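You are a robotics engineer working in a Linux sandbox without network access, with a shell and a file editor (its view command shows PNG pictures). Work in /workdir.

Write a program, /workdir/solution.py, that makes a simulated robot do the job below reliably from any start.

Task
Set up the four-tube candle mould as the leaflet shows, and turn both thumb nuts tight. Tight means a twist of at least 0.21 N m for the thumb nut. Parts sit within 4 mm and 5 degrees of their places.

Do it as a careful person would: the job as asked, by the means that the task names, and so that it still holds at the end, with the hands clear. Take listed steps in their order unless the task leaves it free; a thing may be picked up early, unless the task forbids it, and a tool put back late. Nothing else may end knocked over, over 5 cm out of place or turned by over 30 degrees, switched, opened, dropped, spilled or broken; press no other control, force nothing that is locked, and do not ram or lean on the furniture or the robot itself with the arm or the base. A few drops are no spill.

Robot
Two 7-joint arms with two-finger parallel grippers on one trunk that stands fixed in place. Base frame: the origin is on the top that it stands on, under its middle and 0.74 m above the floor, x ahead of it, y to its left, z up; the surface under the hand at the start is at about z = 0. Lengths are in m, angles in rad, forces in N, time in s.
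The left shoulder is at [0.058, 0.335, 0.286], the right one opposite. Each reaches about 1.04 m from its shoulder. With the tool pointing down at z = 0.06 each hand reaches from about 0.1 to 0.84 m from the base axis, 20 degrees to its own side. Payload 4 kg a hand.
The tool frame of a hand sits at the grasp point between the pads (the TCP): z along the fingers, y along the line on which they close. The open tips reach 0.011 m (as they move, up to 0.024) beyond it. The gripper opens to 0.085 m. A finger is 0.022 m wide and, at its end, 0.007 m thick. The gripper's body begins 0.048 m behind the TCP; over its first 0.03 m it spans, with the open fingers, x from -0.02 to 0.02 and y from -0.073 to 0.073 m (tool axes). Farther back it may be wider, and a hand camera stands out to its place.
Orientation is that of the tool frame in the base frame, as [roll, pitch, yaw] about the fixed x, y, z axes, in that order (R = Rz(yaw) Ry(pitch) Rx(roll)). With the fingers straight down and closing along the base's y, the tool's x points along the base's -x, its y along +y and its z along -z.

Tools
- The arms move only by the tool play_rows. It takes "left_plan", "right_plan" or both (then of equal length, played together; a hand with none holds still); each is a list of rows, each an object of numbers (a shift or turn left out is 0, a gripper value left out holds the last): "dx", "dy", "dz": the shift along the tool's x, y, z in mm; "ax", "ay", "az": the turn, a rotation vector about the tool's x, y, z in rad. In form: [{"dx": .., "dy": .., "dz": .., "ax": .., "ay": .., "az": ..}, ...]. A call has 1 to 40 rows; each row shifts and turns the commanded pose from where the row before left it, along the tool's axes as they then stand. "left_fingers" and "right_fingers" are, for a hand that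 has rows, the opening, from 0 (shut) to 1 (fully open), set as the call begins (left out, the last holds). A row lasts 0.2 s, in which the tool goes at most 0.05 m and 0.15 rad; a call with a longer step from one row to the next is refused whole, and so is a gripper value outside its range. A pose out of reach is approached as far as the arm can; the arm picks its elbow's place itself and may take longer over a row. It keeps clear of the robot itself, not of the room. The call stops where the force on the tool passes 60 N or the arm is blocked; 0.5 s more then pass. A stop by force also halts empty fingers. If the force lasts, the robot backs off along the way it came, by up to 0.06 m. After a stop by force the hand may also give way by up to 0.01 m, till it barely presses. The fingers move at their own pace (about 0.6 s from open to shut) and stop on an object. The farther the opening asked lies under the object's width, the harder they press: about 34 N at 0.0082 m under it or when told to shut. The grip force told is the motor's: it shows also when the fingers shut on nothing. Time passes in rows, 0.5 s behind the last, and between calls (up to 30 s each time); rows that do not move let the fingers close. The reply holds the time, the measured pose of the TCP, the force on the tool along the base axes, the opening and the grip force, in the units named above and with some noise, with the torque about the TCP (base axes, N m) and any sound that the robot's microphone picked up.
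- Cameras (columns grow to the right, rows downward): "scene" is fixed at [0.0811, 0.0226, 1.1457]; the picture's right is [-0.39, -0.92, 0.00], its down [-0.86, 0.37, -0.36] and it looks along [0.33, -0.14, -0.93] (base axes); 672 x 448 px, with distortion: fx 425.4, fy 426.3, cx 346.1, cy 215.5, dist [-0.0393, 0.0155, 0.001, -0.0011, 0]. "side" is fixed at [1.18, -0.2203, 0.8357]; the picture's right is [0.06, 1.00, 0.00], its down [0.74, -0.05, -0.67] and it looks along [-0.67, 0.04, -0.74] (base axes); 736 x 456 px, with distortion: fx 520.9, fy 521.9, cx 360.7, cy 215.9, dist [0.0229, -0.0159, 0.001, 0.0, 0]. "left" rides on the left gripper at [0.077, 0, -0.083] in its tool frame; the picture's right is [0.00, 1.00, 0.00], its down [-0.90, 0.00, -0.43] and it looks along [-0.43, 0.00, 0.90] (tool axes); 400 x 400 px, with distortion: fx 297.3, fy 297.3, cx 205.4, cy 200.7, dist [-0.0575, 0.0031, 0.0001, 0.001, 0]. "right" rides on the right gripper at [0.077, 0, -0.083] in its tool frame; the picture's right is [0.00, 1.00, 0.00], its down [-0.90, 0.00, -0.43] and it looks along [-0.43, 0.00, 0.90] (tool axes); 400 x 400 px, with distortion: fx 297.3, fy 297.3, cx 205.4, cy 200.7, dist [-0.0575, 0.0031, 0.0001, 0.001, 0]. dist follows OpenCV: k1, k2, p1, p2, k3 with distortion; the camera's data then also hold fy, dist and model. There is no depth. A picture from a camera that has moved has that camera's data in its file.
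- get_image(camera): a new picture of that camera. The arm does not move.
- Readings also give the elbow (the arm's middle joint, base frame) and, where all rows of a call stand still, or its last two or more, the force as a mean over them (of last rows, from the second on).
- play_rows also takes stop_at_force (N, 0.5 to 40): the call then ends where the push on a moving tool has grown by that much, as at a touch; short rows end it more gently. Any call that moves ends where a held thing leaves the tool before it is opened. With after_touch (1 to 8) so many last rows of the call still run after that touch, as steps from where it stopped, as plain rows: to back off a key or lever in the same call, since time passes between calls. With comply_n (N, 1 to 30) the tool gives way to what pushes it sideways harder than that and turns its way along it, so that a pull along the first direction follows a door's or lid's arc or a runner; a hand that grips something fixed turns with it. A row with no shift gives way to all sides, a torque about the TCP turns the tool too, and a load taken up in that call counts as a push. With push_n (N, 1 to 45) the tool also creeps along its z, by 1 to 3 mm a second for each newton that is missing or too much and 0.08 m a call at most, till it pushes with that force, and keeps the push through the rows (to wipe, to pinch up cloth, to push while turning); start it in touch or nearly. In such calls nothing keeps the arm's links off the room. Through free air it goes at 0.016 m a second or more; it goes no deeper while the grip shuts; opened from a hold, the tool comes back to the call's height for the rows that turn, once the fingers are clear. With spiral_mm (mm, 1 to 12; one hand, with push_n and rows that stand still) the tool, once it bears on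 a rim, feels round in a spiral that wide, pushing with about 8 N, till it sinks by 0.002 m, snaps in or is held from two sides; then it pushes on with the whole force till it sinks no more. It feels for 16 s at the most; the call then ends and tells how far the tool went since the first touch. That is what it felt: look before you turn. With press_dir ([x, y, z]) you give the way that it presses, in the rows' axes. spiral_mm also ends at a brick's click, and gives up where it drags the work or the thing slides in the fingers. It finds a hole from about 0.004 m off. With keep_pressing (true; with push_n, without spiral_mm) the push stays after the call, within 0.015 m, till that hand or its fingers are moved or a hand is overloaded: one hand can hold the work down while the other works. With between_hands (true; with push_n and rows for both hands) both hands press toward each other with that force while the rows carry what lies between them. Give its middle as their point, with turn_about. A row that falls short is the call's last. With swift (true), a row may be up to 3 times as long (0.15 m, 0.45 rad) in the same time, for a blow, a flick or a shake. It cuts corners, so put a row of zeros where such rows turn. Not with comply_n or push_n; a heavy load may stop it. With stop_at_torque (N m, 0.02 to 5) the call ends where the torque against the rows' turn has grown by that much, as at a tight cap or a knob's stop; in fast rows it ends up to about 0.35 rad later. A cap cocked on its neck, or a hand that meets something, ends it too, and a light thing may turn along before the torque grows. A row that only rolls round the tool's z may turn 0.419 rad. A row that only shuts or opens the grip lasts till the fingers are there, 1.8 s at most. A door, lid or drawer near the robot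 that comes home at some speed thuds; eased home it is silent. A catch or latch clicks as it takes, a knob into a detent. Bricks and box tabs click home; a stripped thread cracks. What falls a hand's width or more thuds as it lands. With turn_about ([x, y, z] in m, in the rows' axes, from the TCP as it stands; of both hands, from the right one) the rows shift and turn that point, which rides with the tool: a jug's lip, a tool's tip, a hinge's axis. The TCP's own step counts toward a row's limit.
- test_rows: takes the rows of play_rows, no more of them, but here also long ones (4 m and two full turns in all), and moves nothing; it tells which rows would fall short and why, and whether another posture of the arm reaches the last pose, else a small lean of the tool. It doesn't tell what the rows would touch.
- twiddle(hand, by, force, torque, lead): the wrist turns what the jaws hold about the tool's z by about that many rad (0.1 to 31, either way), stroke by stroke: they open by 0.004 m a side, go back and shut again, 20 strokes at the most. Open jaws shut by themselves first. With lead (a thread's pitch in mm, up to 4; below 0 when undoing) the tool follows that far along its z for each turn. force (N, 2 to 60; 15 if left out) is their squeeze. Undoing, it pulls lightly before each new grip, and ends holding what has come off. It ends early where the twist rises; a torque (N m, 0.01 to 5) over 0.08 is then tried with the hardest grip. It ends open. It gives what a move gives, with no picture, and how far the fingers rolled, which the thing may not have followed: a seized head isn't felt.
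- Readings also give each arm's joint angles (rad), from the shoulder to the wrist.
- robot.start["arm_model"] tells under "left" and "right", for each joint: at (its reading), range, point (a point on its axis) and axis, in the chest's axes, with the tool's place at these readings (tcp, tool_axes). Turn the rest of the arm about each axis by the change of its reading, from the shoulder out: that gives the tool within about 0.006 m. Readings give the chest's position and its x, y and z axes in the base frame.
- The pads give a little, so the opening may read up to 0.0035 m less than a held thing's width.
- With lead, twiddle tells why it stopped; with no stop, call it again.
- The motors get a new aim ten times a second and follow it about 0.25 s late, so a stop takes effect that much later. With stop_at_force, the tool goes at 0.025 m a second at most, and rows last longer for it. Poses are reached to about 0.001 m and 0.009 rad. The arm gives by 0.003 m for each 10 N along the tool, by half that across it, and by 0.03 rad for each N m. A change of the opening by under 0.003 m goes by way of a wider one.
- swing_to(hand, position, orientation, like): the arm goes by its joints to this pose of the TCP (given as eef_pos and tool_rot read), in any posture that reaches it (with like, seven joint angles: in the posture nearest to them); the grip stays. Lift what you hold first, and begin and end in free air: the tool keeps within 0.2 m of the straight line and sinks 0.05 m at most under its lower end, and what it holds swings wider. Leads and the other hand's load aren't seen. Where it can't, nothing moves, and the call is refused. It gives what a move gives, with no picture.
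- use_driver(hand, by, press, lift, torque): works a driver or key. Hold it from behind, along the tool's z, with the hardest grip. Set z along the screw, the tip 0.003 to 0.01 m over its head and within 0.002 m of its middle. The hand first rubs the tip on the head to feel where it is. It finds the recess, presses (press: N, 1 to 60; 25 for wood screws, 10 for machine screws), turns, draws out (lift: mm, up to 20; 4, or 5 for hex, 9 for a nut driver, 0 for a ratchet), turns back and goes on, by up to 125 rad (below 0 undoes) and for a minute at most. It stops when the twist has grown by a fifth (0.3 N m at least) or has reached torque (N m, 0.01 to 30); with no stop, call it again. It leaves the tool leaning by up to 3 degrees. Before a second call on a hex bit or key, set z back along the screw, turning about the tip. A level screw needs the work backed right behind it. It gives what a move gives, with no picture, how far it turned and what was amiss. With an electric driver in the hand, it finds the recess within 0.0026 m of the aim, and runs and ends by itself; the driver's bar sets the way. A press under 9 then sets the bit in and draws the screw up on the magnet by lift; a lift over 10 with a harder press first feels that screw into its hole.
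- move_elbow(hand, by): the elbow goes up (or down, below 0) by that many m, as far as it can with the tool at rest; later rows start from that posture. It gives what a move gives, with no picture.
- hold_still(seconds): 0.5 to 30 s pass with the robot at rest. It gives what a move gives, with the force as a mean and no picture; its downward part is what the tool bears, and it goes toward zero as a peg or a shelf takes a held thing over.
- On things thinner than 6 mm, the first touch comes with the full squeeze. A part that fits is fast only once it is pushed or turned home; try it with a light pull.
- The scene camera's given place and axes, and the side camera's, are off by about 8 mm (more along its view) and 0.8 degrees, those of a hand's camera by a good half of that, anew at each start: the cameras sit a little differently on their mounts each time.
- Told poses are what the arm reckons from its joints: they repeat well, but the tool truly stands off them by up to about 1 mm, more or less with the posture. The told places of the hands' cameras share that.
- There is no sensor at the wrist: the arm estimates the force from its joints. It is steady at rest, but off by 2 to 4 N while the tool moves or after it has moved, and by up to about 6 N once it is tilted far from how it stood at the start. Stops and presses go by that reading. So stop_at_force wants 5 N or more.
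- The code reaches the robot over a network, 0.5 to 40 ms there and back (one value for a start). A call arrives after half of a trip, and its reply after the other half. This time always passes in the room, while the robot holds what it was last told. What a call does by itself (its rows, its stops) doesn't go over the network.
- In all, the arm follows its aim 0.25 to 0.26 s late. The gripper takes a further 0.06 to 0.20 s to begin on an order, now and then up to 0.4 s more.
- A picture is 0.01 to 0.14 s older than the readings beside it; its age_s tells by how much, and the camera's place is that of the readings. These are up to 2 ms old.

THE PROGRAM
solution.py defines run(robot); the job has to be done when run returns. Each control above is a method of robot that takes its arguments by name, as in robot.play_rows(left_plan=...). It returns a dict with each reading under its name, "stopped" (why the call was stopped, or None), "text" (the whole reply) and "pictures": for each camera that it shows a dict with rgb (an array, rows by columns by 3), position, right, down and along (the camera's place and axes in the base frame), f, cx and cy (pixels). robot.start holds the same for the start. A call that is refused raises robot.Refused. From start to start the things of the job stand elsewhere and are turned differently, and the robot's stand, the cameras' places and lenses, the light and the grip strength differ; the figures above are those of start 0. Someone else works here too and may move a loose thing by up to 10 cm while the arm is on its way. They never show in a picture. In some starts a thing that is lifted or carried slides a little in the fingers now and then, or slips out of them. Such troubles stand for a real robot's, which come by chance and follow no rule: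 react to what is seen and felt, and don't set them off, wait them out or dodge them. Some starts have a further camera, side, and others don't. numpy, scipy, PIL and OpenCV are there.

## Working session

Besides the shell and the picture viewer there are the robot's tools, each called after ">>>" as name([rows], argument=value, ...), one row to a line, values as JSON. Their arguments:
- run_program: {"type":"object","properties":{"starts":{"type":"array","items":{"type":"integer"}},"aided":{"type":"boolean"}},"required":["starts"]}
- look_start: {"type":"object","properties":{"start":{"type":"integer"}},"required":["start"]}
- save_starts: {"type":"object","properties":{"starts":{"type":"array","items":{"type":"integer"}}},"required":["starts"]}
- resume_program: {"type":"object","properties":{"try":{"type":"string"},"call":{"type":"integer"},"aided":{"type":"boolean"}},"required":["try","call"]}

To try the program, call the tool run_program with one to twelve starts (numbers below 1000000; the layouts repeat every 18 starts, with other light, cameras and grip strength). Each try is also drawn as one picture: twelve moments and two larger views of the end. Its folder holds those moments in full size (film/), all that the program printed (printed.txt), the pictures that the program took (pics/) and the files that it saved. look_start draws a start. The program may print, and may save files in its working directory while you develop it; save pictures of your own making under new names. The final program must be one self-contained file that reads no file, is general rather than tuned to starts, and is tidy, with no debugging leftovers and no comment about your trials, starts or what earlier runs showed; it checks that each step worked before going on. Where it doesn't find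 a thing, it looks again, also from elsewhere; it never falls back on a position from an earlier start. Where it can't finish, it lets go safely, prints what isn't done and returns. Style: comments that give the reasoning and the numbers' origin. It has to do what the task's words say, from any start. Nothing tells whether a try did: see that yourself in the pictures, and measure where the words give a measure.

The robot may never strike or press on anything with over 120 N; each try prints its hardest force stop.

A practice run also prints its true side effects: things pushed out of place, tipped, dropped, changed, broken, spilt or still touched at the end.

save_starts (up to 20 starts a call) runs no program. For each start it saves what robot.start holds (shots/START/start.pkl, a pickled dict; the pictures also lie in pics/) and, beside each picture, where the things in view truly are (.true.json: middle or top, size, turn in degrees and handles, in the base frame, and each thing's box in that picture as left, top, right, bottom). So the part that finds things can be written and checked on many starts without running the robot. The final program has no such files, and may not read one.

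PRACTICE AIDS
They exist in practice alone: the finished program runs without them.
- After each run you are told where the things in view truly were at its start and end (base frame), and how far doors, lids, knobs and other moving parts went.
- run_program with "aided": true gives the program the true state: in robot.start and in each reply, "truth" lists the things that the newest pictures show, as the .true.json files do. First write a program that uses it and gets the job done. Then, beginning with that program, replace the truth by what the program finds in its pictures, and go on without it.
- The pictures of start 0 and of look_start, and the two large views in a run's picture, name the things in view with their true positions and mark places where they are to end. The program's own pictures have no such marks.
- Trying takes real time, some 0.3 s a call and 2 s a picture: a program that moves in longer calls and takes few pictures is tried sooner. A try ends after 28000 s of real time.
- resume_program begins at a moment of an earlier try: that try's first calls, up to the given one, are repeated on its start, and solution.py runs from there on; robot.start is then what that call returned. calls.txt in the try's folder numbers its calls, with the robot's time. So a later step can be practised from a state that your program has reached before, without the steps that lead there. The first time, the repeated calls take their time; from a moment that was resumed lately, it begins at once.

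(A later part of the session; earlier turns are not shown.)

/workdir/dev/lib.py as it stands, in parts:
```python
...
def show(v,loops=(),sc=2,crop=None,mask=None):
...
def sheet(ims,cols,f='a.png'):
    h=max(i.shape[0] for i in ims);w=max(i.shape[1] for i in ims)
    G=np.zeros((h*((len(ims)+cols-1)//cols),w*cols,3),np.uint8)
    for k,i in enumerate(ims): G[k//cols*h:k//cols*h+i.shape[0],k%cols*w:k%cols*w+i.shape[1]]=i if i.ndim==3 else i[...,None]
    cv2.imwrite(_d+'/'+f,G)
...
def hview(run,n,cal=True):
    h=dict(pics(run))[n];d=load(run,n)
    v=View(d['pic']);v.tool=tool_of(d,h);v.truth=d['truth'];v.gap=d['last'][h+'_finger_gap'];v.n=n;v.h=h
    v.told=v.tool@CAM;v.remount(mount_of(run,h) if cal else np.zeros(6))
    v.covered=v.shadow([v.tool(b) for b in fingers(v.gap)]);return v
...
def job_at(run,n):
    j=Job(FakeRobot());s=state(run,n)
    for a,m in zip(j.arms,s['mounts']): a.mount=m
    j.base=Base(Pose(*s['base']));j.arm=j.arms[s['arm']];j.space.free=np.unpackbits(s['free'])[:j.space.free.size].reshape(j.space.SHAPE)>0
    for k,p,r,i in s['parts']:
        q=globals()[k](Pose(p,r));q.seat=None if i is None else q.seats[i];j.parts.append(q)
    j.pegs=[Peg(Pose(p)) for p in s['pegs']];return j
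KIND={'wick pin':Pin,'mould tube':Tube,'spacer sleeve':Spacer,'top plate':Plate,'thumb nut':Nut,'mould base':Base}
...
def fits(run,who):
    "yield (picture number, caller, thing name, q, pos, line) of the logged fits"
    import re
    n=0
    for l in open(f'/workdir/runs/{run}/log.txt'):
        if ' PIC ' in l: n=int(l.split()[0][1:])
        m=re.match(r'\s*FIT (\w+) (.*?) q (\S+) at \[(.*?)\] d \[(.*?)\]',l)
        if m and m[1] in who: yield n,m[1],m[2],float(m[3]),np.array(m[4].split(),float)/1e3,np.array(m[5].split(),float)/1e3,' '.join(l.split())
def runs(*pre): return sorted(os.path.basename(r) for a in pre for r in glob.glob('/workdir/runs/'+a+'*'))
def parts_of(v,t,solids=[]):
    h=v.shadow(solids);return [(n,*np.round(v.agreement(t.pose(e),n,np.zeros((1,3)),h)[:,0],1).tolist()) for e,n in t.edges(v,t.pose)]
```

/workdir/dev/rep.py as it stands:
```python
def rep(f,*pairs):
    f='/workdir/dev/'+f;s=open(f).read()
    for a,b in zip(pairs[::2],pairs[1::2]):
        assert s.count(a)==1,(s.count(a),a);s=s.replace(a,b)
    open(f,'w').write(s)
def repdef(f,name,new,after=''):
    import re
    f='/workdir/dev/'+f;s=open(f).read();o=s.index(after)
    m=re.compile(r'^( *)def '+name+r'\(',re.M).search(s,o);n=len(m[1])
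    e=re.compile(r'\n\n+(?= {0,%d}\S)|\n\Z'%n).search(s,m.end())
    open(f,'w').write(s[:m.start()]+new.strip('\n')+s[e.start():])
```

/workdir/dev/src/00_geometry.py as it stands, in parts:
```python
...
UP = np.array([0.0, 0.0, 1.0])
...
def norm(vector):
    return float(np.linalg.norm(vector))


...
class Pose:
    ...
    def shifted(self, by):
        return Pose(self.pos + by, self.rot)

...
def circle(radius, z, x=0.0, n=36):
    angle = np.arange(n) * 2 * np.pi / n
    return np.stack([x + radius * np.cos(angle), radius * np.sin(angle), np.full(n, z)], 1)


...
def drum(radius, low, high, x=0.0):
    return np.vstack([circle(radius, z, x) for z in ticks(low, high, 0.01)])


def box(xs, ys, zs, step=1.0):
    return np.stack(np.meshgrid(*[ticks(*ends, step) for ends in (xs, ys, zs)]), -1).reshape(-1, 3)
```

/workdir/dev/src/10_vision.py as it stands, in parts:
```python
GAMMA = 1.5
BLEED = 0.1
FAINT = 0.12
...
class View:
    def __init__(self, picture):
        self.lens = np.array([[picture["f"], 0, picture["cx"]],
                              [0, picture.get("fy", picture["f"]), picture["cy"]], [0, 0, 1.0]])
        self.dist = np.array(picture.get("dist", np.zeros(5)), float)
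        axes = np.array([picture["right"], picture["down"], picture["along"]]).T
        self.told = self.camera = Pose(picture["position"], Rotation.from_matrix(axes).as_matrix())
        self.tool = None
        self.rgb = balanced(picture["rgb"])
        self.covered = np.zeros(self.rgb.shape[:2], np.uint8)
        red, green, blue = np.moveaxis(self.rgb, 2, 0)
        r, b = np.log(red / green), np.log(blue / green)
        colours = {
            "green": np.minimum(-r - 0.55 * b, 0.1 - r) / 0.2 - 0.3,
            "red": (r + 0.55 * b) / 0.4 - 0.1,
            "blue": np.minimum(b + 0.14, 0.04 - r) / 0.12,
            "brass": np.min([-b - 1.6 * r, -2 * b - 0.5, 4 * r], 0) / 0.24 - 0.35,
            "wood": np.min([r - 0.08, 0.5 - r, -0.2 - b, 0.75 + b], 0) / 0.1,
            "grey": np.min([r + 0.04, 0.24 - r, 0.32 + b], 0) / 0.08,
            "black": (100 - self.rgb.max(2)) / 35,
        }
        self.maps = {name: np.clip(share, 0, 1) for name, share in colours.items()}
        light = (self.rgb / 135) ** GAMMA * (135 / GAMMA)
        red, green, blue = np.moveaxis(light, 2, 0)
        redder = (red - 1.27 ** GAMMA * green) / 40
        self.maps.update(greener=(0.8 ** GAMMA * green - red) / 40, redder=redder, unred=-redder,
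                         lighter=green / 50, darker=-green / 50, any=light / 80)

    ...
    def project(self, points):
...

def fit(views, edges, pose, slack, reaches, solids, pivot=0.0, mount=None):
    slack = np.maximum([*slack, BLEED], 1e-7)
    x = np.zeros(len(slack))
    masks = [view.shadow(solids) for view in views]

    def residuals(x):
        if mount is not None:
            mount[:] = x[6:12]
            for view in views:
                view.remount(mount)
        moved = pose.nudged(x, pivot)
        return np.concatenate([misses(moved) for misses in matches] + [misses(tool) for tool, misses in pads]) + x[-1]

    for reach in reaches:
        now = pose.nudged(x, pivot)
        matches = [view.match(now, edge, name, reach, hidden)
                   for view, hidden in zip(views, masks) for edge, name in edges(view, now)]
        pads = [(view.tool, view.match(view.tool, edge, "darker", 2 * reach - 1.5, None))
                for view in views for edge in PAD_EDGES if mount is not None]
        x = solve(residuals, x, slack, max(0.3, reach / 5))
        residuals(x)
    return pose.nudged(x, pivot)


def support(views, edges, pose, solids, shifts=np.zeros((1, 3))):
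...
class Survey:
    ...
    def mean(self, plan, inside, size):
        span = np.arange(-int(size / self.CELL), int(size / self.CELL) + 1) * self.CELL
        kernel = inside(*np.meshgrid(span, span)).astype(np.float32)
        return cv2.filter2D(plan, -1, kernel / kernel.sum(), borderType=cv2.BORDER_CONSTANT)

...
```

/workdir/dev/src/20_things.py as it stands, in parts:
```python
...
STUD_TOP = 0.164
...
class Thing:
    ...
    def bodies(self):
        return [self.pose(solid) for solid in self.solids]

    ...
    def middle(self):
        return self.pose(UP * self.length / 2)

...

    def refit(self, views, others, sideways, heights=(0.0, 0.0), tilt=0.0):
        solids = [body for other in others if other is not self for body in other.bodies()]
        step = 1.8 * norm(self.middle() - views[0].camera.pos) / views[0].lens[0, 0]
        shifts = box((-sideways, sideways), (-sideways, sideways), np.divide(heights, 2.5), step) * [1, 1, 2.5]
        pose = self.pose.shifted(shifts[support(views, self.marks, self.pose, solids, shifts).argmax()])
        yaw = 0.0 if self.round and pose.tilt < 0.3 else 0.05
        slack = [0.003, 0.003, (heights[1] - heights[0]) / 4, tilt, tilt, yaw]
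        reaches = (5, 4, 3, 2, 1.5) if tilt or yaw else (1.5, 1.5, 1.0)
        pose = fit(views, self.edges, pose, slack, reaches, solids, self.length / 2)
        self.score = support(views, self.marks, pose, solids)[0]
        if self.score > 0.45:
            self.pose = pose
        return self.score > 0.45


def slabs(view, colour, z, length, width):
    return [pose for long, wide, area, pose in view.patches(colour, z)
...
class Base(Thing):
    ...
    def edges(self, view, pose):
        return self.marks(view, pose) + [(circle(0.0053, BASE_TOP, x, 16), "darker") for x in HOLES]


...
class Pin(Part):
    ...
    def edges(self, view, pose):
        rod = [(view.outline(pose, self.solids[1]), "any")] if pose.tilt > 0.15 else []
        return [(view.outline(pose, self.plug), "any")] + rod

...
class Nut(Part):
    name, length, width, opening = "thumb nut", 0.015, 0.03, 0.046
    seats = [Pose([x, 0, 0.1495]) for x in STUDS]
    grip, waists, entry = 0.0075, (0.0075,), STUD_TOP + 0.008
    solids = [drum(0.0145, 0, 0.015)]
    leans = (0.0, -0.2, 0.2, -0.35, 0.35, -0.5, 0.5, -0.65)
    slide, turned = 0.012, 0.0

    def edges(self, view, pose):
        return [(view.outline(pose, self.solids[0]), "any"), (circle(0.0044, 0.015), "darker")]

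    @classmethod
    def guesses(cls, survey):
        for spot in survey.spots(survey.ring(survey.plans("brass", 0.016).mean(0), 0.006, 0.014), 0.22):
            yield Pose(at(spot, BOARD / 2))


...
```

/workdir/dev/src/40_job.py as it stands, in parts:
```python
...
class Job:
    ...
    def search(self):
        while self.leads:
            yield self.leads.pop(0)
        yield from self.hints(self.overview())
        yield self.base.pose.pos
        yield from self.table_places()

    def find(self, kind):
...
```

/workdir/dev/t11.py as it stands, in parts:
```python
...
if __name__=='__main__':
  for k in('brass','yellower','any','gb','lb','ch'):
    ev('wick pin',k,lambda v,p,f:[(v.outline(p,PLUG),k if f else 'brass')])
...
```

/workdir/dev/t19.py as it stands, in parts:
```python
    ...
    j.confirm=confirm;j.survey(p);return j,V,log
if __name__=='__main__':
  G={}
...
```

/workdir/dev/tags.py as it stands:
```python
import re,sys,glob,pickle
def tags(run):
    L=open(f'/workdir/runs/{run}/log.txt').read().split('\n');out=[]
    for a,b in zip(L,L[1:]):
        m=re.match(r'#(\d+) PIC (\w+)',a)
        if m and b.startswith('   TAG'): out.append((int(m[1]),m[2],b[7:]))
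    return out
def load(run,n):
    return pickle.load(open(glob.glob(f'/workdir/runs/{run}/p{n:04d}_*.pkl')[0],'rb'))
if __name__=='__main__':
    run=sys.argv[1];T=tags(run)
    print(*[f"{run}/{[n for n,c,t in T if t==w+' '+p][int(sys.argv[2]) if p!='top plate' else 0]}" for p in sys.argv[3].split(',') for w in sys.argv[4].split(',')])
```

>>> run_program(starts=[198,199,201,205,206,207], aided=true)

```text
start 198: the program ran to its end; ended at 959 s after 550 calls; force stops 0; side effects: none; picture: runs/017_start198/film.png
truly, at the start (base frame, m): mould base middle [0.501, 0.004, 0.082], turned 31.0 degrees; wick pin middle [0.762, -0.145, 0.083], turned 131.0 degrees; mould tube middle [0.827, -0.22, 0.069], turned 131.0 degrees; wick pin middle [0.712, -0.188, 0.083], turned 131.0 degrees; mould tube middle [0.777, -0.263, 0.069], turned 131.0 degrees; wick pin middle [0.662, -0.231, 0.083], turned 131.0 degrees; mould tube middle [0.727, -0.306, 0.069], turned 131.0 degrees; wick pin middle [0.612, -0.274, 0.083], turned 131.0 degrees; mould tube middle [0.677, -0.349, 0.069], turned 131.0 degrees; top plate middle [0.284, 0.18, 0.03], turned -144.0 degrees; spacer sleeve middle [0.206, 0.247, 0.068], turned 126.0 degrees; spacer sleeve middle [0.149, 0.206, 0.068], turned 126.0 degrees; thumb nut middle [0.33, 0.315, 0.017], turned 170.0 degrees; thumb nut middle [0.502, 0.174, 0.008], turned 146.0 degrees; stock carton middle [0.077, -0.789, 0.311], turned 136.0 degrees; pan board middle [0.246, 0.233, 0.012], turned 126.0 degrees
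truly, at the end (base frame, m): mould base middle [0.501, 0.004, 0.082], turned 31.0 degrees; wick pin middle [0.518, 0.013, 0.081], turned 161.0 degrees; mould tube middle [0.452, -0.025, 0.083], turned 49.0 degrees; wick pin middle [0.485, -0.005, 0.081], turned -86.0 degrees; mould tube middle [0.518, 0.013, 0.083], turned -173.0 degrees; wick pin middle [0.452, -0.025, 0.081], turned -64.0 degrees; mould tube middle [0.55, 0.033, 0.083], turned -41.0 degrees; wick pin middle [0.551, 0.033, 0.081], turned -175.0 degrees; mould tube middle [0.486, -0.005, 0.083], turned 4.0 degrees; top plate middle [0.502, 0.005, 0.145], turned -149.0 degrees; spacer sleeve middle [0.602, 0.064, 0.078], turned 61.0 degrees; spacer sleeve middle [0.4, -0.057, 0.078], turned 134.0 degrees; thumb nut middle [0.33, 0.316, 0.017], turned 170.0 degrees; thumb nut middle [0.502, 0.174, 0.008], turned 146.0 degrees
Looking again: the wick pin is not between the fingers.
Looking again: a pose is out of the right arm's reach.
Looking again: the tube does not sit in its place.
Looking again: the tube is not between the fingers.
Looking again: the tube cannot be taken as it lies.
Looking again: a pose is out of the right arm's reach.
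Looking again: the tube is not where it was seen.
Looking again: the tube does not sit in its place.
Looking again: the thumb nut is not where it was seen.
Looking again: the thumb nut is not where it was seen.
Looking again: the thumb nut is not where it was seen.
Looking again: the thumb nut is not where it was seen.
Looking again: the thumb nut is not where it was seen.
Looking again: the thumb nut is not where it was seen.
Looking again: the thumb nut is not where it was seen.
Looking again: the thumb nut is not where it was seen.
Stopped: too many attempts at a thumb nut.

start 199: the program ran to its end; ended at 792 s after 536 calls; force stops 0; side effects: none; picture: runs/017_start199/film.png
truly, at the start (base frame, m): mould base middle [0.552, -0.086, 0.082], turned -119.0 degrees; wick pin middle [0.731, -0.129, 0.083], turned 143.0 degrees; mould tube middle [0.811, -0.189, 0.069], turned 143.0 degrees; wick pin middle [0.692, -0.182, 0.083], turned 143.0 degrees; mould tube middle [0.772, -0.242, 0.069], turned 143.0 degrees; wick pin middle [0.652, -0.235, 0.083], turned 143.0 degrees; mould tube middle [0.733, -0.295, 0.069], turned 143.0 degrees; wick pin middle [0.613, -0.288, 0.083], turned 143.0 degrees; mould tube middle [0.693, -0.348, 0.069], turned 143.0 degrees; top plate middle [0.361, 0.105, 0.03], turned -147.0 degrees; spacer sleeve middle [0.286, 0.175, 0.068], turned 123.0 degrees; spacer sleeve middle [0.227, 0.136, 0.068], turned 123.0 degrees; thumb nut middle [0.345, 0.254, 0.017], turned -131.0 degrees; thumb nut middle [0.207, 0.335, 0.008], turned -157.0 degrees; mould leaflet middle [0.264, -0.216, 0.133], turned 131.0 degrees; pan board middle [0.326, 0.159, 0.012], turned 123.0 degrees
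truly, at the end (base frame, m): mould base middle [0.552, -0.086, 0.082], turned -119.0 degrees; wick pin middle [0.524, -0.136, 0.081], turned 137.0 degrees; mould tube middle [0.524, -0.136, 0.083], turned -179.0 degrees; wick pin middle [0.58, -0.037, 0.081], turned 179.0 degrees; mould tube middle [0.58, -0.038, 0.083], turned -179.0 degrees; wick pin middle [0.561, -0.07, 0.081], turned 156.0 degrees; mould tube middle [0.561, -0.07, 0.083], turned -156.0 degrees; wick pin middle [0.543, -0.103, 0.081], turned 179.0 degrees; mould tube middle [0.543, -0.103, 0.083], turned -134.0 degrees; top plate middle [0.553, -0.087, 0.145], turned -119.0 degrees; spacer sleeve middle [0.494, -0.189, 0.078], turned 72.0 degrees; spacer sleeve middle [0.61, 0.016, 0.078], turned 71.0 degrees; thumb nut middle [0.494, -0.189, 0.157], turned -29.0 degrees; thumb nut middle [0.207, 0.335, 0.008], turned -157.0 degrees; pan board middle [0.326, 0.159, 0.012], turned 123.0 degrees
Looking again: the tube does not sit in its place.
Looking again: the tube does not sit in its place.
Looking again: the tube does not sit in its place.
Looking again: the tube does not sit in its place.
Looking again: the thumb nut is not seen in the hand.
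Looking again: the thumb nut is not seen in the hand.
Looking again: the thumb nut is not seen in the hand.
Looking again: the thumb nut is not where it was seen.
Looking again: the thumb nut is not where it was seen.
Looking again: the thumb nut is not where it was seen.
Looking again: the thumb nut is not where it was seen.
Stopped: too many attempts at a thumb nut.

start 201: the program ran to its end; ended at 1291 s after 859 calls; force stops 0; side effects: none; picture: runs/017_start201/film.png
truly, at the start (base frame, m): mould base middle [0.481, -0.025, 0.082], turned 48.0 degrees; wick pin middle [0.702, -0.112, 0.083], turned 150.0 degrees; mould tube middle [0.788, -0.162, 0.069], turned 150.0 degrees; wick pin middle [0.669, -0.169, 0.083], turned 150.0 degrees; mould tube middle [0.755, -0.219, 0.069], turned 150.0 degrees; wick pin middle [0.635, -0.226, 0.083], turned 150.0 degrees; mould tube middle [0.721, -0.276, 0.069], turned 150.0 degrees; wick pin middle [0.602, -0.282, 0.083], turned 150.0 degrees; mould tube middle [0.688, -0.333, 0.069], turned 150.0 degrees; top plate middle [0.299, 0.169, 0.03], turned -133.0 degrees; spacer sleeve middle [0.209, 0.22, 0.068], turned 137.0 degrees; spacer sleeve middle [0.161, 0.169, 0.068], turned 137.0 degrees; thumb nut middle [0.143, 0.249, 0.017], turned -139.0 degrees; thumb nut middle [0.41, 0.324, 0.008], turned 70.0 degrees; stock carton middle [0.077, -0.789, 0.311], turned 136.0 degrees; pan board middle [0.252, 0.214, 0.012], turned 137.0 degrees
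truly, at the end (base frame, m): mould base middle [0.481, -0.025, 0.082], turned 48.0 degrees; wick pin middle [0.443, -0.068, 0.081], turned -179.0 degrees; mould tube middle [0.468, -0.039, 0.083], turned -162.0 degrees; wick pin middle [0.519, 0.017, 0.081], turned 130.0 degrees; mould tube middle [0.443, -0.069, 0.083], turned -162.0 degrees; wick pin middle [0.494, -0.012, 0.081], turned -140.0 degrees; mould tube middle [0.518, 0.017, 0.083], turned -162.0 degrees; wick pin middle [0.468, -0.039, 0.081], turned -72.0 degrees; mould tube middle [0.494, -0.012, 0.083], turned -162.0 degrees; top plate middle [0.481, -0.024, 0.145], turned -132.0 degrees; spacer sleeve middle [0.559, 0.063, 0.078], turned 5.0 degrees; spacer sleeve middle [0.403, -0.114, 0.078], turned 73.0 degrees; thumb nut middle [0.286, 0.19, 0.017], turned -125.0 degrees; thumb nut middle [0.403, -0.114, 0.157], turned 140.0 degrees; pan board middle [0.252, 0.214, 0.012], turned 137.0 degrees; tube board middle [0.704, -0.228, 0.012], turned 150.0 degrees
Looking again: the wick pin is not seen in the hand.
Looking again: the tube does not sit in its place.
Looking again: the tube does not sit in its place.
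Looking again: the tube does not sit in its place.
Looking again: the tube is not seen in the hand.
Looking again: the tube does not sit in its place.
Looking again: the spacer sleeve meets nothing at its place.
Looking again: the spacer sleeve meets nothing at its place.
Looking again: the spacer sleeve meets nothing at its place.
Looking again: the top plate does not go into its place.
Looking again: the thumb nut is not seen in the hand.
Looking again: the thumb nut is not seen in the hand.
Looking again: the base is not where it was seen.
Looking again: the thumb nut is not between the fingers.
Looking again: the base is not where it was seen.
Looking again: the base is not where it was seen.
Looking again: the base is not where it was seen.
Stopped: too many attempts at a thumb nut.

start 205: the program ran to its end; ended at 613 s after 360 calls; force stops 0; side effects: none; picture: runs/017_start205/film.png
truly, at the start (base frame, m): mould base middle [0.427, -0.09, 0.082], turned -54.0 degrees; wick pin middle [0.74, -0.136, 0.083], turned 145.0 degrees; mould tube middle [0.822, -0.194, 0.069], turned 145.0 degrees; wick pin middle [0.702, -0.19, 0.083], turned 145.0 degrees; mould tube middle [0.784, -0.248, 0.069], turned 145.0 degrees; wick pin middle [0.664, -0.244, 0.083], turned 145.0 degrees; mould tube middle [0.746, -0.302, 0.069], turned 145.0 degrees; wick pin middle [0.626, -0.298, 0.083], turned 145.0 degrees; mould tube middle [0.708, -0.356, 0.069], turned 145.0 degrees; top plate middle [0.311, 0.213, 0.03], turned -128.0 degrees; spacer sleeve middle [0.217, 0.255, 0.068], turned 142.0 degrees; spacer sleeve middle [0.173, 0.2, 0.068], turned 142.0 degrees; thumb nut middle [0.174, 0.316, 0.017], turned 106.0 degrees; thumb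 nut middle [0.32, 0.06, 0.008], turned 86.0 degrees; stock carton middle [0.077, -0.789, 0.311], turned 136.0 degrees; pan board middle [0.26, 0.253, 0.012], turned 142.0 degrees
truly, at the end (base frame, m): mould base middle [0.427, -0.09, 0.082], turned -54.0 degrees; wick pin middle [0.46, -0.137, 0.081], turned 74.0 degrees; mould tube middle [0.46, -0.137, 0.083], turned 90.0 degrees; wick pin middle [0.439, -0.106, 0.081], turned -159.0 degrees; mould tube middle [0.439, -0.106, 0.083], turned -112.0 degrees; wick pin middle [0.394, -0.044, 0.081], turned -91.0 degrees; mould tube middle [0.394, -0.045, 0.083], turned -67.0 degrees; wick pin middle [0.416, -0.076, 0.081], turned -156.0 degrees; mould tube middle [0.416, -0.076, 0.083], turned -89.0 degrees; top plate middle [0.427, -0.091, 0.145], turned -54.0 degrees; spacer sleeve middle [0.358, 0.005, 0.078], turned 173.0 degrees; spacer sleeve middle [0.495, -0.186, 0.078], turned 0.0 degrees; thumb nut middle [0.358, 0.005, 0.157], turned -172.0 degrees; thumb nut middle [0.496, -0.186, 0.157], turned -12.0 degrees; mould leaflet middle [0.283, -0.205, 0.133], turned 133.0 degrees; tube board middle [0.732, -0.252, 0.012], turned 145.0 degrees
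Looking again: the tube does not sit in its place.
Stopped: a thumb nut is no longer on its stud.

start 206: the program ran to its end; ended at 866 s after 587 calls; force stops 0; side effects: none; picture: runs/017_start206/film.png
truly, at the start (base frame, m): mould base middle [0.547, 0.044, 0.082], turned 133.0 degrees; wick pin middle [0.74, -0.127, 0.083], turned 129.0 degrees; mould tube middle [0.802, -0.206, 0.069], turned 129.0 degrees; wick pin middle [0.688, -0.169, 0.083], turned 129.0 degrees; mould tube middle [0.751, -0.247, 0.069], turned 129.0 degrees; wick pin middle [0.637, -0.21, 0.083], turned 129.0 degrees; mould tube middle [0.699, -0.288, 0.069], turned 129.0 degrees; wick pin middle [0.585, -0.251, 0.083], turned 129.0 degrees; mould tube middle [0.648, -0.329, 0.069], turned 129.0 degrees; top plate middle [0.326, 0.171, 0.03], turned -142.0 degrees; spacer sleeve middle [0.245, 0.235, 0.068], turned 128.0 degrees; spacer sleeve middle [0.19, 0.192, 0.068], turned 128.0 degrees; thumb nut middle [0.392, -0.066, 0.008], turned 45.0 degrees; thumb nut middle [0.086, 0.183, 0.008], turned 27.0 degrees; stock carton middle [0.077, -0.789, 0.311], turned 136.0 degrees; pan board middle [0.286, 0.223, 0.012], turned 128.0 degrees
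truly, at the end (base frame, m): mould base middle [0.547, 0.044, 0.082], turned 133.0 degrees; wick pin middle [0.533, 0.057, 0.081], turned 174.0 degrees; mould tube middle [0.534, 0.057, 0.083], turned -98.0 degrees; wick pin middle [0.508, 0.085, 0.081], turned -164.0 degrees; mould tube middle [0.508, 0.085, 0.083], turned -121.0 degrees; wick pin middle [0.559, 0.029, 0.081], turned 173.0 degrees; mould tube middle [0.559, 0.029, 0.083], turned -98.0 degrees; wick pin middle [0.585, 0.002, 0.081], turned -122.0 degrees; mould tube middle [0.584, 0.002, 0.083], turned -99.0 degrees; top plate middle [0.546, 0.044, 0.145], turned 133.0 degrees; spacer sleeve middle [0.627, -0.044, 0.078], turned 102.0 degrees; spacer sleeve middle [0.467, 0.131, 0.078], turned 85.0 degrees; thumb nut middle [0.627, -0.043, 0.157], turned 51.0 degrees; thumb nut middle [0.466, 0.13, 0.157], turned 90.0 degrees; pan board middle [0.286, 0.223, 0.012], turned 128.0 degrees; mould leaflet middle [0.258, -0.221, 0.133], turned 137.0 degrees
Looking again: the thumb nut is not seen in the hand.
Looking again: the thumb nut is not seen in the hand.
Looking again: the thumb nut is not where it was seen.
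Looking again: the thumb nut meets nothing at its place.
Looking again: the thumb nut is not seen in the hand.
Looking again: the thumb nut does not sit in its place.
Looking again: the thumb nut is not seen in the hand.
Looking again: the thumb nut does not sit in its place.
Stopped: too many attempts at a thumb nut.

start 207: the program ran to its end; ended at 708 s after 439 calls; force stops 0; side effects: none; picture: runs/017_start207/film.png
truly, at the start (base frame, m): mould base middle [0.464, -0.077, 0.082], turned 141.0 degrees; wick pin middle [0.747, -0.157, 0.083], turned 140.0 degrees; mould tube middle [0.824, -0.221, 0.069], turned 140.0 degrees; wick pin middle [0.705, -0.208, 0.083], turned 140.0 degrees; mould tube middle [0.782, -0.272, 0.069], turned 140.0 degrees; wick pin middle [0.663, -0.259, 0.083], turned 140.0 degrees; mould tube middle [0.741, -0.323, 0.069], turned 140.0 degrees; wick pin middle [0.621, -0.31, 0.083], turned 140.0 degrees; mould tube middle [0.699, -0.374, 0.069], turned 140.0 degrees; top plate middle [0.292, 0.189, 0.03], turned -142.0 degrees; spacer sleeve middle [0.21, 0.253, 0.068], turned 128.0 degrees; spacer sleeve middle [0.155, 0.21, 0.068], turned 128.0 degrees; thumb nut middle [0.354, 0.079, 0.008], turned -1.0 degrees; thumb nut middle [0.579, 0.127, 0.008], turned 90.0 degrees; mould leaflet middle [0.258, -0.213, 0.133], turned 136.0 degrees; tube board middle [0.731, -0.272, 0.012], turned 140.0 degrees
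truly, at the end (base frame, m): mould base middle [0.464, -0.077, 0.082], turned 141.0 degrees; wick pin middle [0.508, -0.113, 0.081], turned 101.0 degrees; mould tube middle [0.508, -0.114, 0.083], turned 101.0 degrees; wick pin middle [0.449, -0.065, 0.081], turned -79.0 degrees; mould tube middle [0.45, -0.065, 0.083], turned -79.0 degrees; wick pin middle [0.42, -0.041, 0.081], turned -80.0 degrees; mould tube middle [0.42, -0.041, 0.083], turned 101.0 degrees; wick pin middle [0.478, -0.089, 0.081], turned 101.0 degrees; mould tube middle [0.479, -0.088, 0.083], turned 124.0 degrees; top plate middle [0.464, -0.077, 0.145], turned 141.0 degrees; spacer sleeve middle [0.555, -0.151, 0.078], turned 43.0 degrees; spacer sleeve middle [0.373, -0.002, 0.078], turned 89.0 degrees; thumb nut middle [0.595, 0.009, 0.008], turned -69.0 degrees; thumb nut middle [0.579, 0.127, 0.008], turned 90.0 degrees; tube board middle [0.731, -0.272, 0.012], turned 140.0 degrees; mould leaflet middle [0.258, -0.213, 0.133], turned 136.0 degrees
Looking again: the tube does not sit in its place.
Looking again: the tube does not sit in its place.
Looking again: the thumb nut is not seen in the hand.
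Looking again: the thumb nut is not where it was seen.
Looking again: the thumb nut is not where it was seen.
Looking again: the thumb nut is not where it was seen.
Looking again: the thumb nut is not where it was seen.
Looking again: the thumb nut is not where it was seen.
Looking again: the thumb nut is not where it was seen.
Looking again: the thumb nut is not where it was seen.
Stopped: too many attempts at a thumb nut.
```

```bash
cd /workdir/dev && export OMP_NUM_THREADS=1 && cat > t22.py <<'EOF'
# t22.py PREFIX name callers qmax [stride] : crops of logged fits
from lib import *
K={k.name:k for k in KIND.values()}
pre,name,who,qmax=sys.argv[1],sys.argv[2],sys.argv[3].split(','),float(sys.argv[4])
L=[(run,f) for run in runs(pre) for f in fits(run,who) if f[2].startswith(name) and f[3]<qmax]
print(len(L));ims=[]
for i in np.unique(np.linspace(0,len(L)-1,int(sys.argv[5]) if len(sys.argv)>5 else 12).astype(int)):
    run,f=L[i];v=hview(run,f[0]);t=K[f[2]](Pose(f[4]))
    if f[2]=='mould base': t=job_at(run,f[0]).base
    print(run[9:],f[0],f[1],f[3],f[6][f[6].find('err'):][:32],[x[1:] for x in parts_of(v,t)][:3])
    P=v.project(t.pose(t.edges(v,t.pose)[0][0]));r=int(min(199,np.ptp(P,axis=0).max()*.85))
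    im=show(v,[np.vstack([t.pose(e)[::3] for e,_ in t.edges(v,t.pose)])],250/(2*r+1),(P.mean(0) if r<199 else np.array([200,200.]),r),v.covered)
    cv2.putText(im,f'{run[9:]}/{f[0]}',(3,14),0,.45,(255,255,255),1);ims.append(im)
sheet(ims,6)
EOF
python3 t22.py 017 thumb fetch,check_hold,install,tighten 0.45 18
```

```text
42
198 465 fetch 0.2 err [ 0.2 -1. 0.7] ttilt 0.0 [(-3.9, 18.0), (11.0, 12.0)]
198 487 fetch 0.24 err [ 0.8 -0.5 1. ] ttilt 0.0 [(3.6, 19.0), (12.2, 13.0)]
198 509 fetch 0.21 err [ 0.5 -0.6 0.7] ttilt 0.0 [(-1.0, 17.0), (10.2, 11.0)]
198 542 fetch 0.3 err [ 0.6 -0.8 2.4] ttilt 0.0 [(3.8, 19.0), (11.8, 13.0)]
199 377 check_hold 0.2 err [-3.8 -4. -5.6] ttilt 8.0 [(7.5, 48.0), (18.6, 36.0)]
199 472 fetch 0.15 err [ 83. -16.6 145.6] ttilt 0.0 [(8.9, 56.0), (-2.0, 36.0)]
199 507 fetch 0.26 err [-0.1 0.1 -0.6] ttilt 0.0 [(28.4, 60.0), (3.2, 36.0)]
201 632 check_hold 0.39 err [4.2 2.9 0.6] ttilt 0.0 [(11.1, 50.0), (31.3, 36.0)]
201 712 check_hold 0.07 err [ 3.4 -2.3 1.6] ttilt 12.0 [(-2.8, 49.0), (8.7, 36.0)]
201 789 check_hold 0.4 err [-3.9 1.7 -5. ] ttilt 2.0 [(16.8, 56.0), (19.5, 36.0)]
205 315 check_hold 0.39 err [-0.4 0.4 0.3] ttilt 1.0 [(13.0, 51.0), (29.4, 36.0)]
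206 320 check_hold 0.38 err [-1.5 1.4 -0.5] ttilt 1.0 [(11.9, 57.0), (33.6, 36.0)]
206 378 check_hold 0.22 err [ 1.1 1.2 -3.3] ttilt 47.0 [(-0.8, 50.0), (-9.0, 36.0)]
206 462 check_hold 0.08 err [-0.3 4.1 -0.3] ttilt 10.0 [(-1.8, 53.0), (-1.3, 36.0)]
206 542 check_hold 0.42 err [0.3 2.5 0. ] ttilt 6.0 [(-0.1, 53.0), (-2.0, 36.0)]
207 360 fetch 0.42 err [-0.2 -0.1 -1.5] ttilt 0.0 [(20.3, 68.0), (29.0, 36.0)]
207 388 fetch 0.41 err [ 0.1 0.1 -1.3] ttilt 0.0 [(15.5, 68.0), (28.4, 36.0)]
207 430 fetch 0.44 err [ 0.3 0.2 -0.8] ttilt 0.0 [(22.7, 68.0), (26.3, 36.0)]
```

View /workdir/dev/a.png

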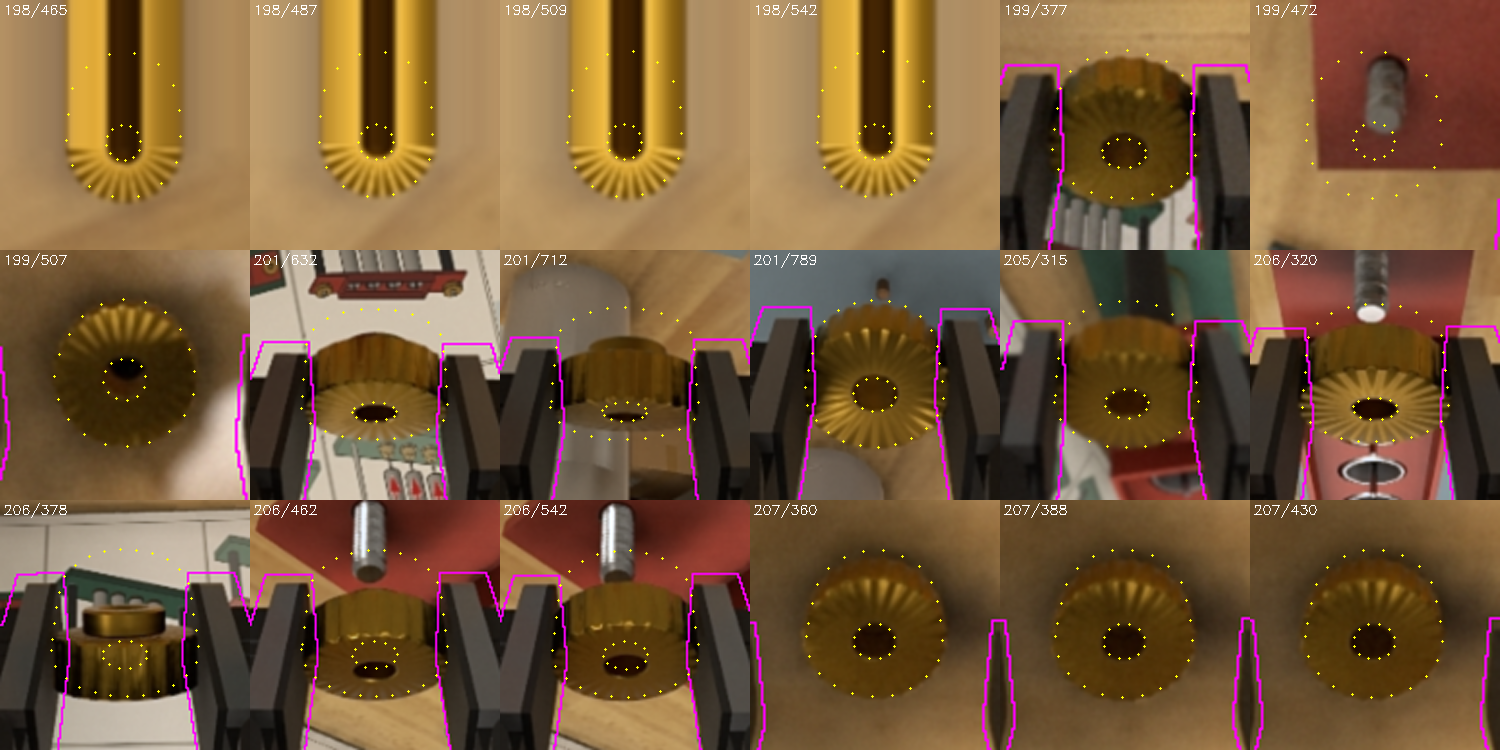

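```bash
cd /workdir/dev && f(){ ./sg $1 $2 $3 | grep -v -e '>> [^s]' -e '{n: [0-9]*} p [^S]*$' -e 'f: [01].[0-9][0-9]' -e 'f: 1.0' -e 'TROUBLE inst' -e 'swing' -e track_base -e survey | sed 's/ thumb nut//; s/ tilt 0.[0-9] / /; s/ d \[[^]]*\]//'; }; f 017_start206 310 385; f 017_start199 368 380;  f 017_start201 704 712; python3 t22.py 017 tube fetch,check_hold,install 0.45 12
```

```text
 FIT check_hold q 0.50 at [392.9 -65.6 195.8] err [-0.1 0.4 0.3] ttilt 1.0
 FIT check_hold q 0.58 at [623.9 -42. 194.1] err [-1.1 2. -0.4] ttilt 1.0
#319 [499] r {sf: 9, n: 5} p [630.6 -48.1 200.5] g 29.9 23.8
 FIT check_hold q 0.38 at [625.5 -42.6 172.] err [-1.5 1.4 -0.5] ttilt 1.0
!! TROUBLE insert the is not seen in the hand
>> set_down 
 FIT check_hold q 0.49 at [498.4 -115.8 197.] err [2.4 -0.8 1.5] ttilt 1.0
#325 [508] r {sf: 7, n: 15} p [497.4 -115.2 27.2] g 29.9 24.1 STOP
<< plan cpu 0.2 (right, pick tilt 0.20 yaw -0.39 put tilt 0.20 yaw 1.53)
 FIT fetch q 0.61 at [491.9 -113.2 -1.1] err [-0.1 -0.2 -1.6] ttilt 0.0
 FIT fetch q 0.57 at [491.1 -112.6 -1.1] err [-0.9 0.4 -1.6] ttilt 0.0
#342 [535] r {sf: 9, n: 5} p [494. -113.6 25.6] g 46.0 0.1
#343 [537] r {f: 0.0, n: 3} p [493.9 -113.5 25.5] g 29.9 24.0
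 FIT check_hold q 0.59 at [493.2 -114.3 197.6] err [1.2 -0.3 1.1] ttilt 1.0
 FIT check_hold q 0.51 at [467.7 132.9 196.9] err [-0.3 2.9 2.4] ttilt 0.0
#351 [548] r {sf: 9, n: 5} p [467.4 128.5 195.1] g 29.9 23.9
 FIT check_hold q 0.52 at [467.4 129.1 171.3] err [0.4 2.1 1.8] ttilt 0.0
#354 [550] r {sf: 9, n: 7} p [468.3 128.4 188.9] g 29.9 23.8 STOP
 FIT check_hold q 0.55 at [468. 129. 169.6] err [0. 3. 2.1] ttilt 1.0
#358 [552] r {sf: 9, n: 7} p [467.5 128.1 188.4] g 29.9 23.8 STOP
#361 [555] r {sf: 9, n: 7} p [467. 128.6 187.1] g 29.9 23.2 STOP
#364 [558] r {sf: 9, n: 7} p [467.2 127.5 186.5] g 29.9 23.8 STOP
#367 [561] r {sf: 9, n: 6} p [466.3 128.2 180.3] g 29.7 23.7 STOP
#370 [564] r {sf: 9, n: 5} p [468.2 124.6 180.] g 28.8 23.4 STOP
#373 [566] r {sf: 9, n: 5} p [470.9 126.4 185.1] g 28.8 24.0 STOP
 FIT check_hold q 0.19 at [469.7 129.5 164.2] err [-0.3 1.5 -3.3] ttilt 47.0
!! TROUBLE insert the is not seen in the hand
>> set_down 
 FIT check_hold q 0.22 at [376.1 -22.7 197.2] err [1.1 1.2 -3.3] ttilt 47.0
#380 [576] r {sf: 7, n: 15} p [376.3 -22.8 25.4] g 28.8 23.9 STOP
#369 [558] r {sf: 9, n: 5} p [501. -187.6 188.9] g 29.1 30.7 STOP
#372 [560] r {sf: 9, n: 5} p [504.4 -186.9 190.1] g 29.1 30.5 STOP
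 FIT check_hold q 0.15 at [494.6 -189.3 162.1] err [-5.4 -1.3 -5.4] ttilt 8.0
!! TROUBLE insert the is not seen in the hand
>> set_down 
 FIT check_hold q 0.20 at [466.2 7. 194.9] err [-3.8 -4. -5.6] ttilt 8.0
#379 [570] r {sf: 7, n: 15} p [473.1 13. 27.5] g 29.1 30.3 STOP
#704 [1046] l {sf: 9, n: 7} p [558. 58.8 190.8] g 30.0 29.3 STOP
#707 [1048] l {sf: 9, n: 7} p [558.9 58.1 189.9] g 30.0 30.3 STOP
 FIT check_hold q 0.17 at [558.6 62.4 168.3] err [0.6 -4.6 0.8] ttilt 11.0
!! TROUBLE insert the is not seen in the hand
>> set_down 
 FIT check_hold q 0.07 at [282.4 189.7 195.1] err [3.4 -2.3 1.6] ttilt 12.0
2
198 265 fetch 0.43 err [-2.9 1.4 6.3] ttilt 90.0 [(-2.3, 36.0)]
201 307 check_hold 0.44 err [0.5 0.5 1.4] ttilt 0.0 [(11.1, 23.0)]
```

View /workdir/dev/a.png

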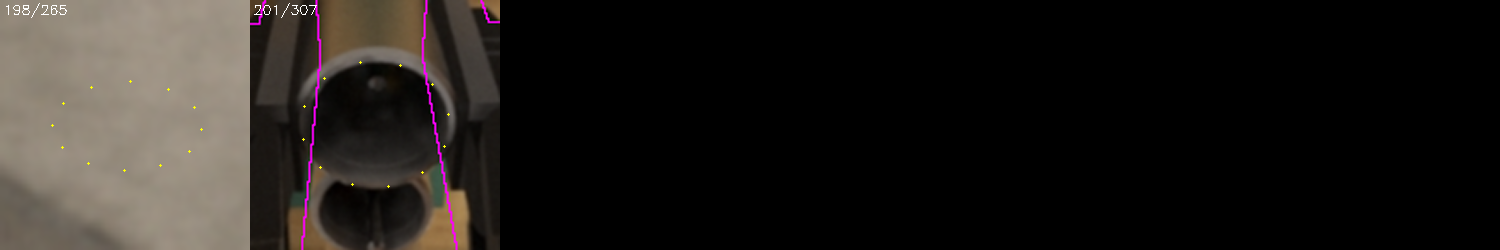

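```bash
cd /workdir/dev && cat > st.py <<'EOF'
from lib import *
import re
G={}
for run in runs(*sys.argv[1:]):
    for f in fits(run,['fetch','check_hold','install','tighten','track_base']):
        m=re.search(r'err \[(.*?)\] ttilt (\S+)',f[6])
        if m and float(m[2])<5:
            e=np.array(m[1].split(),float)
            if abs(e).max()<40: G.setdefault((f[2],f[1]),[]).append([f[3],np.hypot(*e[:2]),e[2],float(m[2])])
for k,g in sorted(G.items()):
    g=np.array(g);print('%-13s %-10s %3d'%(*k,len(g)),'q',np.percentile(g[:,0],[0,10,50]),'xy',np.percentile(g[:,1],[50,90,100]).round(1),'z',np.percentile(g[:,2],[0,50,100]).round(1),'tilt',g[:,3].max())
EOF
python3 st.py 017; grep -h -B1 'TROUBLE install the tube does not sit' ../runs/017*/log.txt | grep FIT | sed 's/  */ /g' | cut -c14-; ./sg 017_start201 0 999 | grep -B9 -m1 'meets nothing'
```

```text
mould base    track_base 297 q [0.   0.86 0.91] xy [0.7 1.5 7.6] z [0. 0. 0.] tilt 0.0
spacer sleeve check_hold  48 q [0.59 0.68 0.89] xy [0.7 1.8 3. ] z [-13.4  -1.4   4.6] tilt 2.0
spacer sleeve fetch       30 q [0.83 0.88 0.95] xy [0.5 0.8 1. ] z [-2.8 -0.9  0.2] tilt 0.0
spacer sleeve install     12 q [0.55 0.56 0.73] xy [0.5 0.8 1.4] z [-2.3 -1.2  0.1] tilt 0.0
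thumb nut     check_hold  72 q [0.34 0.41 0.51] xy [ 2.7  5.1 23.6] z [-9.3  0.3  4.8] tilt 3.0
thumb nut     fetch       72 q [0.2  0.25 0.61] xy [0.6 1.1 2.4] z [-1.7 -0.5  2.4] tilt 0.0
thumb nut     install      6 q [0.55 0.56 0.59] xy [2.8 4.3 4.7] z [1.  2.8 7.3] tilt 0.0
thumb nut     tighten      1 q [0.44 0.44 0.44] xy [2.1 2.1 2.1] z [0. 0. 0.] tilt 0.0
top plate     check_hold  25 q [0.55 0.6  0.77] xy [0.5 0.9 1.1] z [-1.9  0.1  1.3] tilt 1.0
top plate     fetch       14 q [0.67 0.73 0.86] xy [0.5 1.3 1.8] z [0.1 0.7 2.1] tilt 0.0
top plate     install      6 q [0.72 0.72 0.77] xy [2.2 3.5 3.9] z [-2.5 -0.4  1. ] tilt 0.0
tube          check_hold  81 q [0.44 0.7  0.84] xy [1.2 2.1 4.3] z [-6.1  1.5  5.5] tilt 1.0
tube          fetch       54 q [0.72 0.8  0.9 ] xy [0.7 1.1 1.6] z [-0.1  0.2  3.2] tilt 0.0
tube          install     23 q [0.92 0.93 0.96] xy [1.9 2.5 2.9] z [-12.3  -7.2  -0.2] tilt 0.0
wick pin      check_hold  27 q [0.15 0.68 0.78] xy [0.9 2.  3.5] z [-0.4  0.   0.6] tilt 3.0
wick pin      fetch       52 q [0.74 0.8  0.85] xy [0.6 1.1 3. ] z [-0.8  2.4  7.8] tilt 0.0
wick pin      install     24 q [0.69 0.77 0.84] xy [0.9 1.5 1.7] z [0. 0. 0.] tilt 0.0
tube q 0.96 at [548.6 32. 15.9] d [-2.4 -0.9 -7.1] tilt 0.0 err [-1.4 -1. -7.1] ttilt 0.0
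tube q 0.95 at [488.2 -3.9 14.9] d [ 2.4 1.2 -8.1] tilt 0.0 err [ 2.2 1.1 -8.1] ttilt 0.0
tube q 0.97 at [577.9 -39. 15.2] d [-2.3 -2.3 -7.8] tilt 0.0 err [-2.1 -1. -7.8] ttilt 0.0
tube q 0.97 at [559. -71.3 15.4] d [-2.6 -1.7 -7.6] tilt 0.0 err [-2. -1.3 -7.6] ttilt 0.0
tube q 0.96 at [ 521.9 -137.5 14.2] d [-2.4 -1. -8.8] tilt 0.0 err [-2.1 -0.5 -8.8] ttilt 0.0
tube q 0.97 at [ 542.2 -104.4 14.5] d [-1.1 -1.6 -8.5] tilt 0.0 err [-0.8 -1.4 -8.5] ttilt 0.0
tube q 0.98 at [442. -70.9 14.8] d [-1.4 -3.1 -8.2] tilt 0.0 err [-2. -1.9 -8.2] ttilt 0.0
tube q 0.98 at [466.3 -40.8 14.3] d [-2.2 -1.7 -8.7] tilt 0.0 err [-1.7 -1.8 -8.7] ttilt 0.0
tube q 0.95 at [516.7 14.9 15.5] d [-1.9 -2.2 -7.5] tilt 0.0 err [-1.3 -2.1 -7.5] ttilt 0.0
tube q 0.97 at [491.8 -13.9 15. ] d [-1.6 -3.2 -8. ] tilt 0.0 err [-2.2 -1.9 -8. ] ttilt 0.0
tube q 0.99 at [ 458.8 -135.9 10.7] d [ -1.4 0.7 -12.3] tilt 0.0 err [ -2.2 1.1 -12.3] ttilt 0.0
tube q 0.99 at [477.3 -86.7 15.8] d [-1.7 1.9 -7.2] tilt 0.0 err [-1.7 1.3 -7.2] ttilt 0.0
tube q 0.99 at [ 507. -112.6 15. ] d [-0.9 -0.3 -8. ] tilt 0.0 err [-1. 1.4 -8. ] ttilt 0.0
#365 [576] swing r {} p [553.3 56.6 297.3] g 18.7 29.5
 FIT check_hold spacer sleeve q 0.68 at [558.9 63.3 195.] d [0.1 0.1 0.5] tilt 0.3 err [-0.3 0.1 -0.5] ttilt 0.0
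 FIT track_base mould base q 0.94 at [481.2 -25.3 0.] d [-0. 0.1 0.] tilt 0.0 err [0.2 -0.3 0.] ttilt 0.0 dyaw 0.50
#367 [577] r {n: 1} p [554.3 57.7 297.7] g 18.7 29.4
#368 [579] r {sf: 9, n: 5} p [553.7 56.9 274.1] g 18.7 29.5
 FIT check_hold spacer sleeve q 0.68 at [558.9 63.2 159.4] d [-0.3 -0.3 -12.4] tilt 0.2 err [0.1 0.1 -13.1] ttilt 0.0
 FIT track_base mould base q 0.94 at [481.1 -24.9 0.] d [-0.1 0.3 0.] tilt 0.0 err [0.1 0.1 0.] ttilt 0.0 dyaw 0.36
#370 [580] r {n: 1} p [553.7 57. 274.4] g 18.7 29.9
#371 [586] r {sf: 9, n: 31} p [553.5 56.6 121.9] g 18.7 29.9
!! TROUBLE insert the spacer sleeve meets nothing at its place
```

```bash
cd /workdir/dev && export OMP_NUM_THREADS=1 && cat > e1.py <<'EOF'
from rep import *
J='src/40_job.py';A='src/30_arm.py';T='src/20_things.py';V='src/10_vision.py'
rep(V,'''def fit(views, edges, pose, slack, reaches, solids, pivot=0.0, mount=None):
    slack = np.maximum([*slack, BLEED], 1e-7)
    x = np.zeros(len(slack))
''','''def fit(views, edges, pose, slack, reaches, solids, pivot=0.0, shift=0.0, mount=None):
    slack = np.maximum([*slack, BLEED if mount is None else 0.1], 1e-7)
    x = np.zeros(len(slack))
    x[:3] = shift
''','BLEED = 0.1','BLEED = 0.8','''                         lighter=''','''                         yellower=np.clip(-b, 0.2, 1.2) * 1.5, lighter=''')
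repdef(T,'refit','''
    def refit(self, views, others, sideways, heights=(0.0, 0.0), tilt=0.0):
        solids = [body for other in others if other is not self for body in other.bodies()]
        step = 1.8 * norm(self.middle() - views[0].camera.pos) / views[0].lens[0, 0]
        shifts = box((-sideways, sideways), (-sideways, sideways), np.divide(heights, 2), step) * [1, 1, 2]
        ranges = np.array([sideways, sideways, heights[1] - heights[0] + 1e-6])
        scores = support(views, self.marks, self.pose, solids, shifts) - 0.06 * ((shifts / ranges) ** 2).sum(1)
        yaw = 0.0 if self.round and self.pose.tilt < 0.3 else 0.05
        reaches = (5, 4, 3, 2, 1.5) if tilt or yaw else (1.5, 1.5, 1.0)
        pose = fit(views, self.edges, self.pose, [*ranges / 4, tilt, tilt, yaw], reaches, solids,
                   self.length / 2, shifts[scores.argmax()])
        self.score = support(views, self.marks, pose, solids)[0]
        if self.score > 0.45:
            self.pose = pose
        return self.score > 0.45
''')
rep(T,'''    grip, waists, entry = 0.0075, (0.0075,), STUD_TOP + 0.008
    solids = [drum(0.0145, 0, 0.015)]''','''    grip, waists, entry = 0.010, (0.010,), STUD_TOP + 0.008
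    solids = [np.vstack([drum(0.0148, 0.005, 0.015), circle(0.009, 0)])]''')
EOF
python3 e1.py; cat > t23.py <<'EOF'
# replay single-view fits from the (rounded) truth as prior
from lib import *
import re
K={k.name:k for k in KIND.values()}
def cases(pre,name,who):
    for run in runs(*pre):
        for f in fits(run,who):
            m=re.search(r'err \[(.*?)\] ttilt (\S+)',f[6])
            if f[2].startswith(name) and m and float(m[2])<2.5:
                e=np.array(m[1].split(),float)/1e3
                if abs(e).max()<.04: yield run,f,hview(run,f[0]),f[4]-e
def bench(C,label=''):
    G={};out=[];rng=np.random.default_rng(0)
    for run,f,v,p in C:
        t=K[f[2]](Pose(p))
        if f[1]=='check_hold': t.pose=t.pose.shifted(UP*rng.uniform(0,t.slide*.7)*(rng.random()<.5));t.refit([v],[],.003,(-t.slide,t.slide/10),t.sway)
        else: t.refit([v],[],.005 if f[1]=='fetch' else .003)
        e=(t.pose.pos-p)*1e3;G.setdefault((f[2],f[1]),[]).append([t.score,np.hypot(*e[:2]),e[2]]);out.append((t.score,norm(e),run,f[0],v,t))
    for k,g in sorted(G.items()):
        g=np.array(g);print(label,'%-13s %-10s %3d'%(*k,len(g)),'q',np.percentile(g[:,0],[0,10,50]),'xy',np.percentile(g[:,1],[50,90,100]).round(1),'z',np.percentile(g[:,2],[0,10,50,90,100]).round(1))
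    return out
def draw(out,n=12):
    ims=[]
    for q,e,run,k,v,t in out[:n]:
        P=v.project(t.pose(t.edges(v,t.pose)[0][0]));r=int(min(199,np.ptp(P,axis=0).max()*.8))
        im=show(v,[np.vstack([t.pose(e)[::2] for e,_ in t.edges(v,t.pose)])],250/(2*r+1),(P.mean(0),r),v.covered)
        cv2.putText(im,f'{run[9:]}/{k} q{q:.2f} e{e:.1f}',(3,14),0,.45,(255,255,255),1);ims.append(im)
    sheet(ims,6)
if __name__=='__main__':
    C=list(cases(['017'],('thumb','wick'),['fetch','check_hold','install','tighten']))
    bench(C,'any')
    for k in (Nut,Pin):
        k.edges=(lambda old:lambda s,v,p:[(e,'yellower' if n=='any' else n) for e,n in old(s,v,p)])(k.edges)
    o=bench(C,'yel')
    C=list(cases(['017'],('tube','spacer'),['check_hold']));o2=bench(C)
    draw(sorted([x for x in o if x[2]!='017_start198'],key=lambda x:x[0])[:6]+sorted(o2,key=lambda x:x[0])[:6]+sorted(o2,key=lambda x:-x[1])[:6],18)
EOF
python3 t23.py
```

```text
bash:  4790 Killed                     python3 t23.py
```

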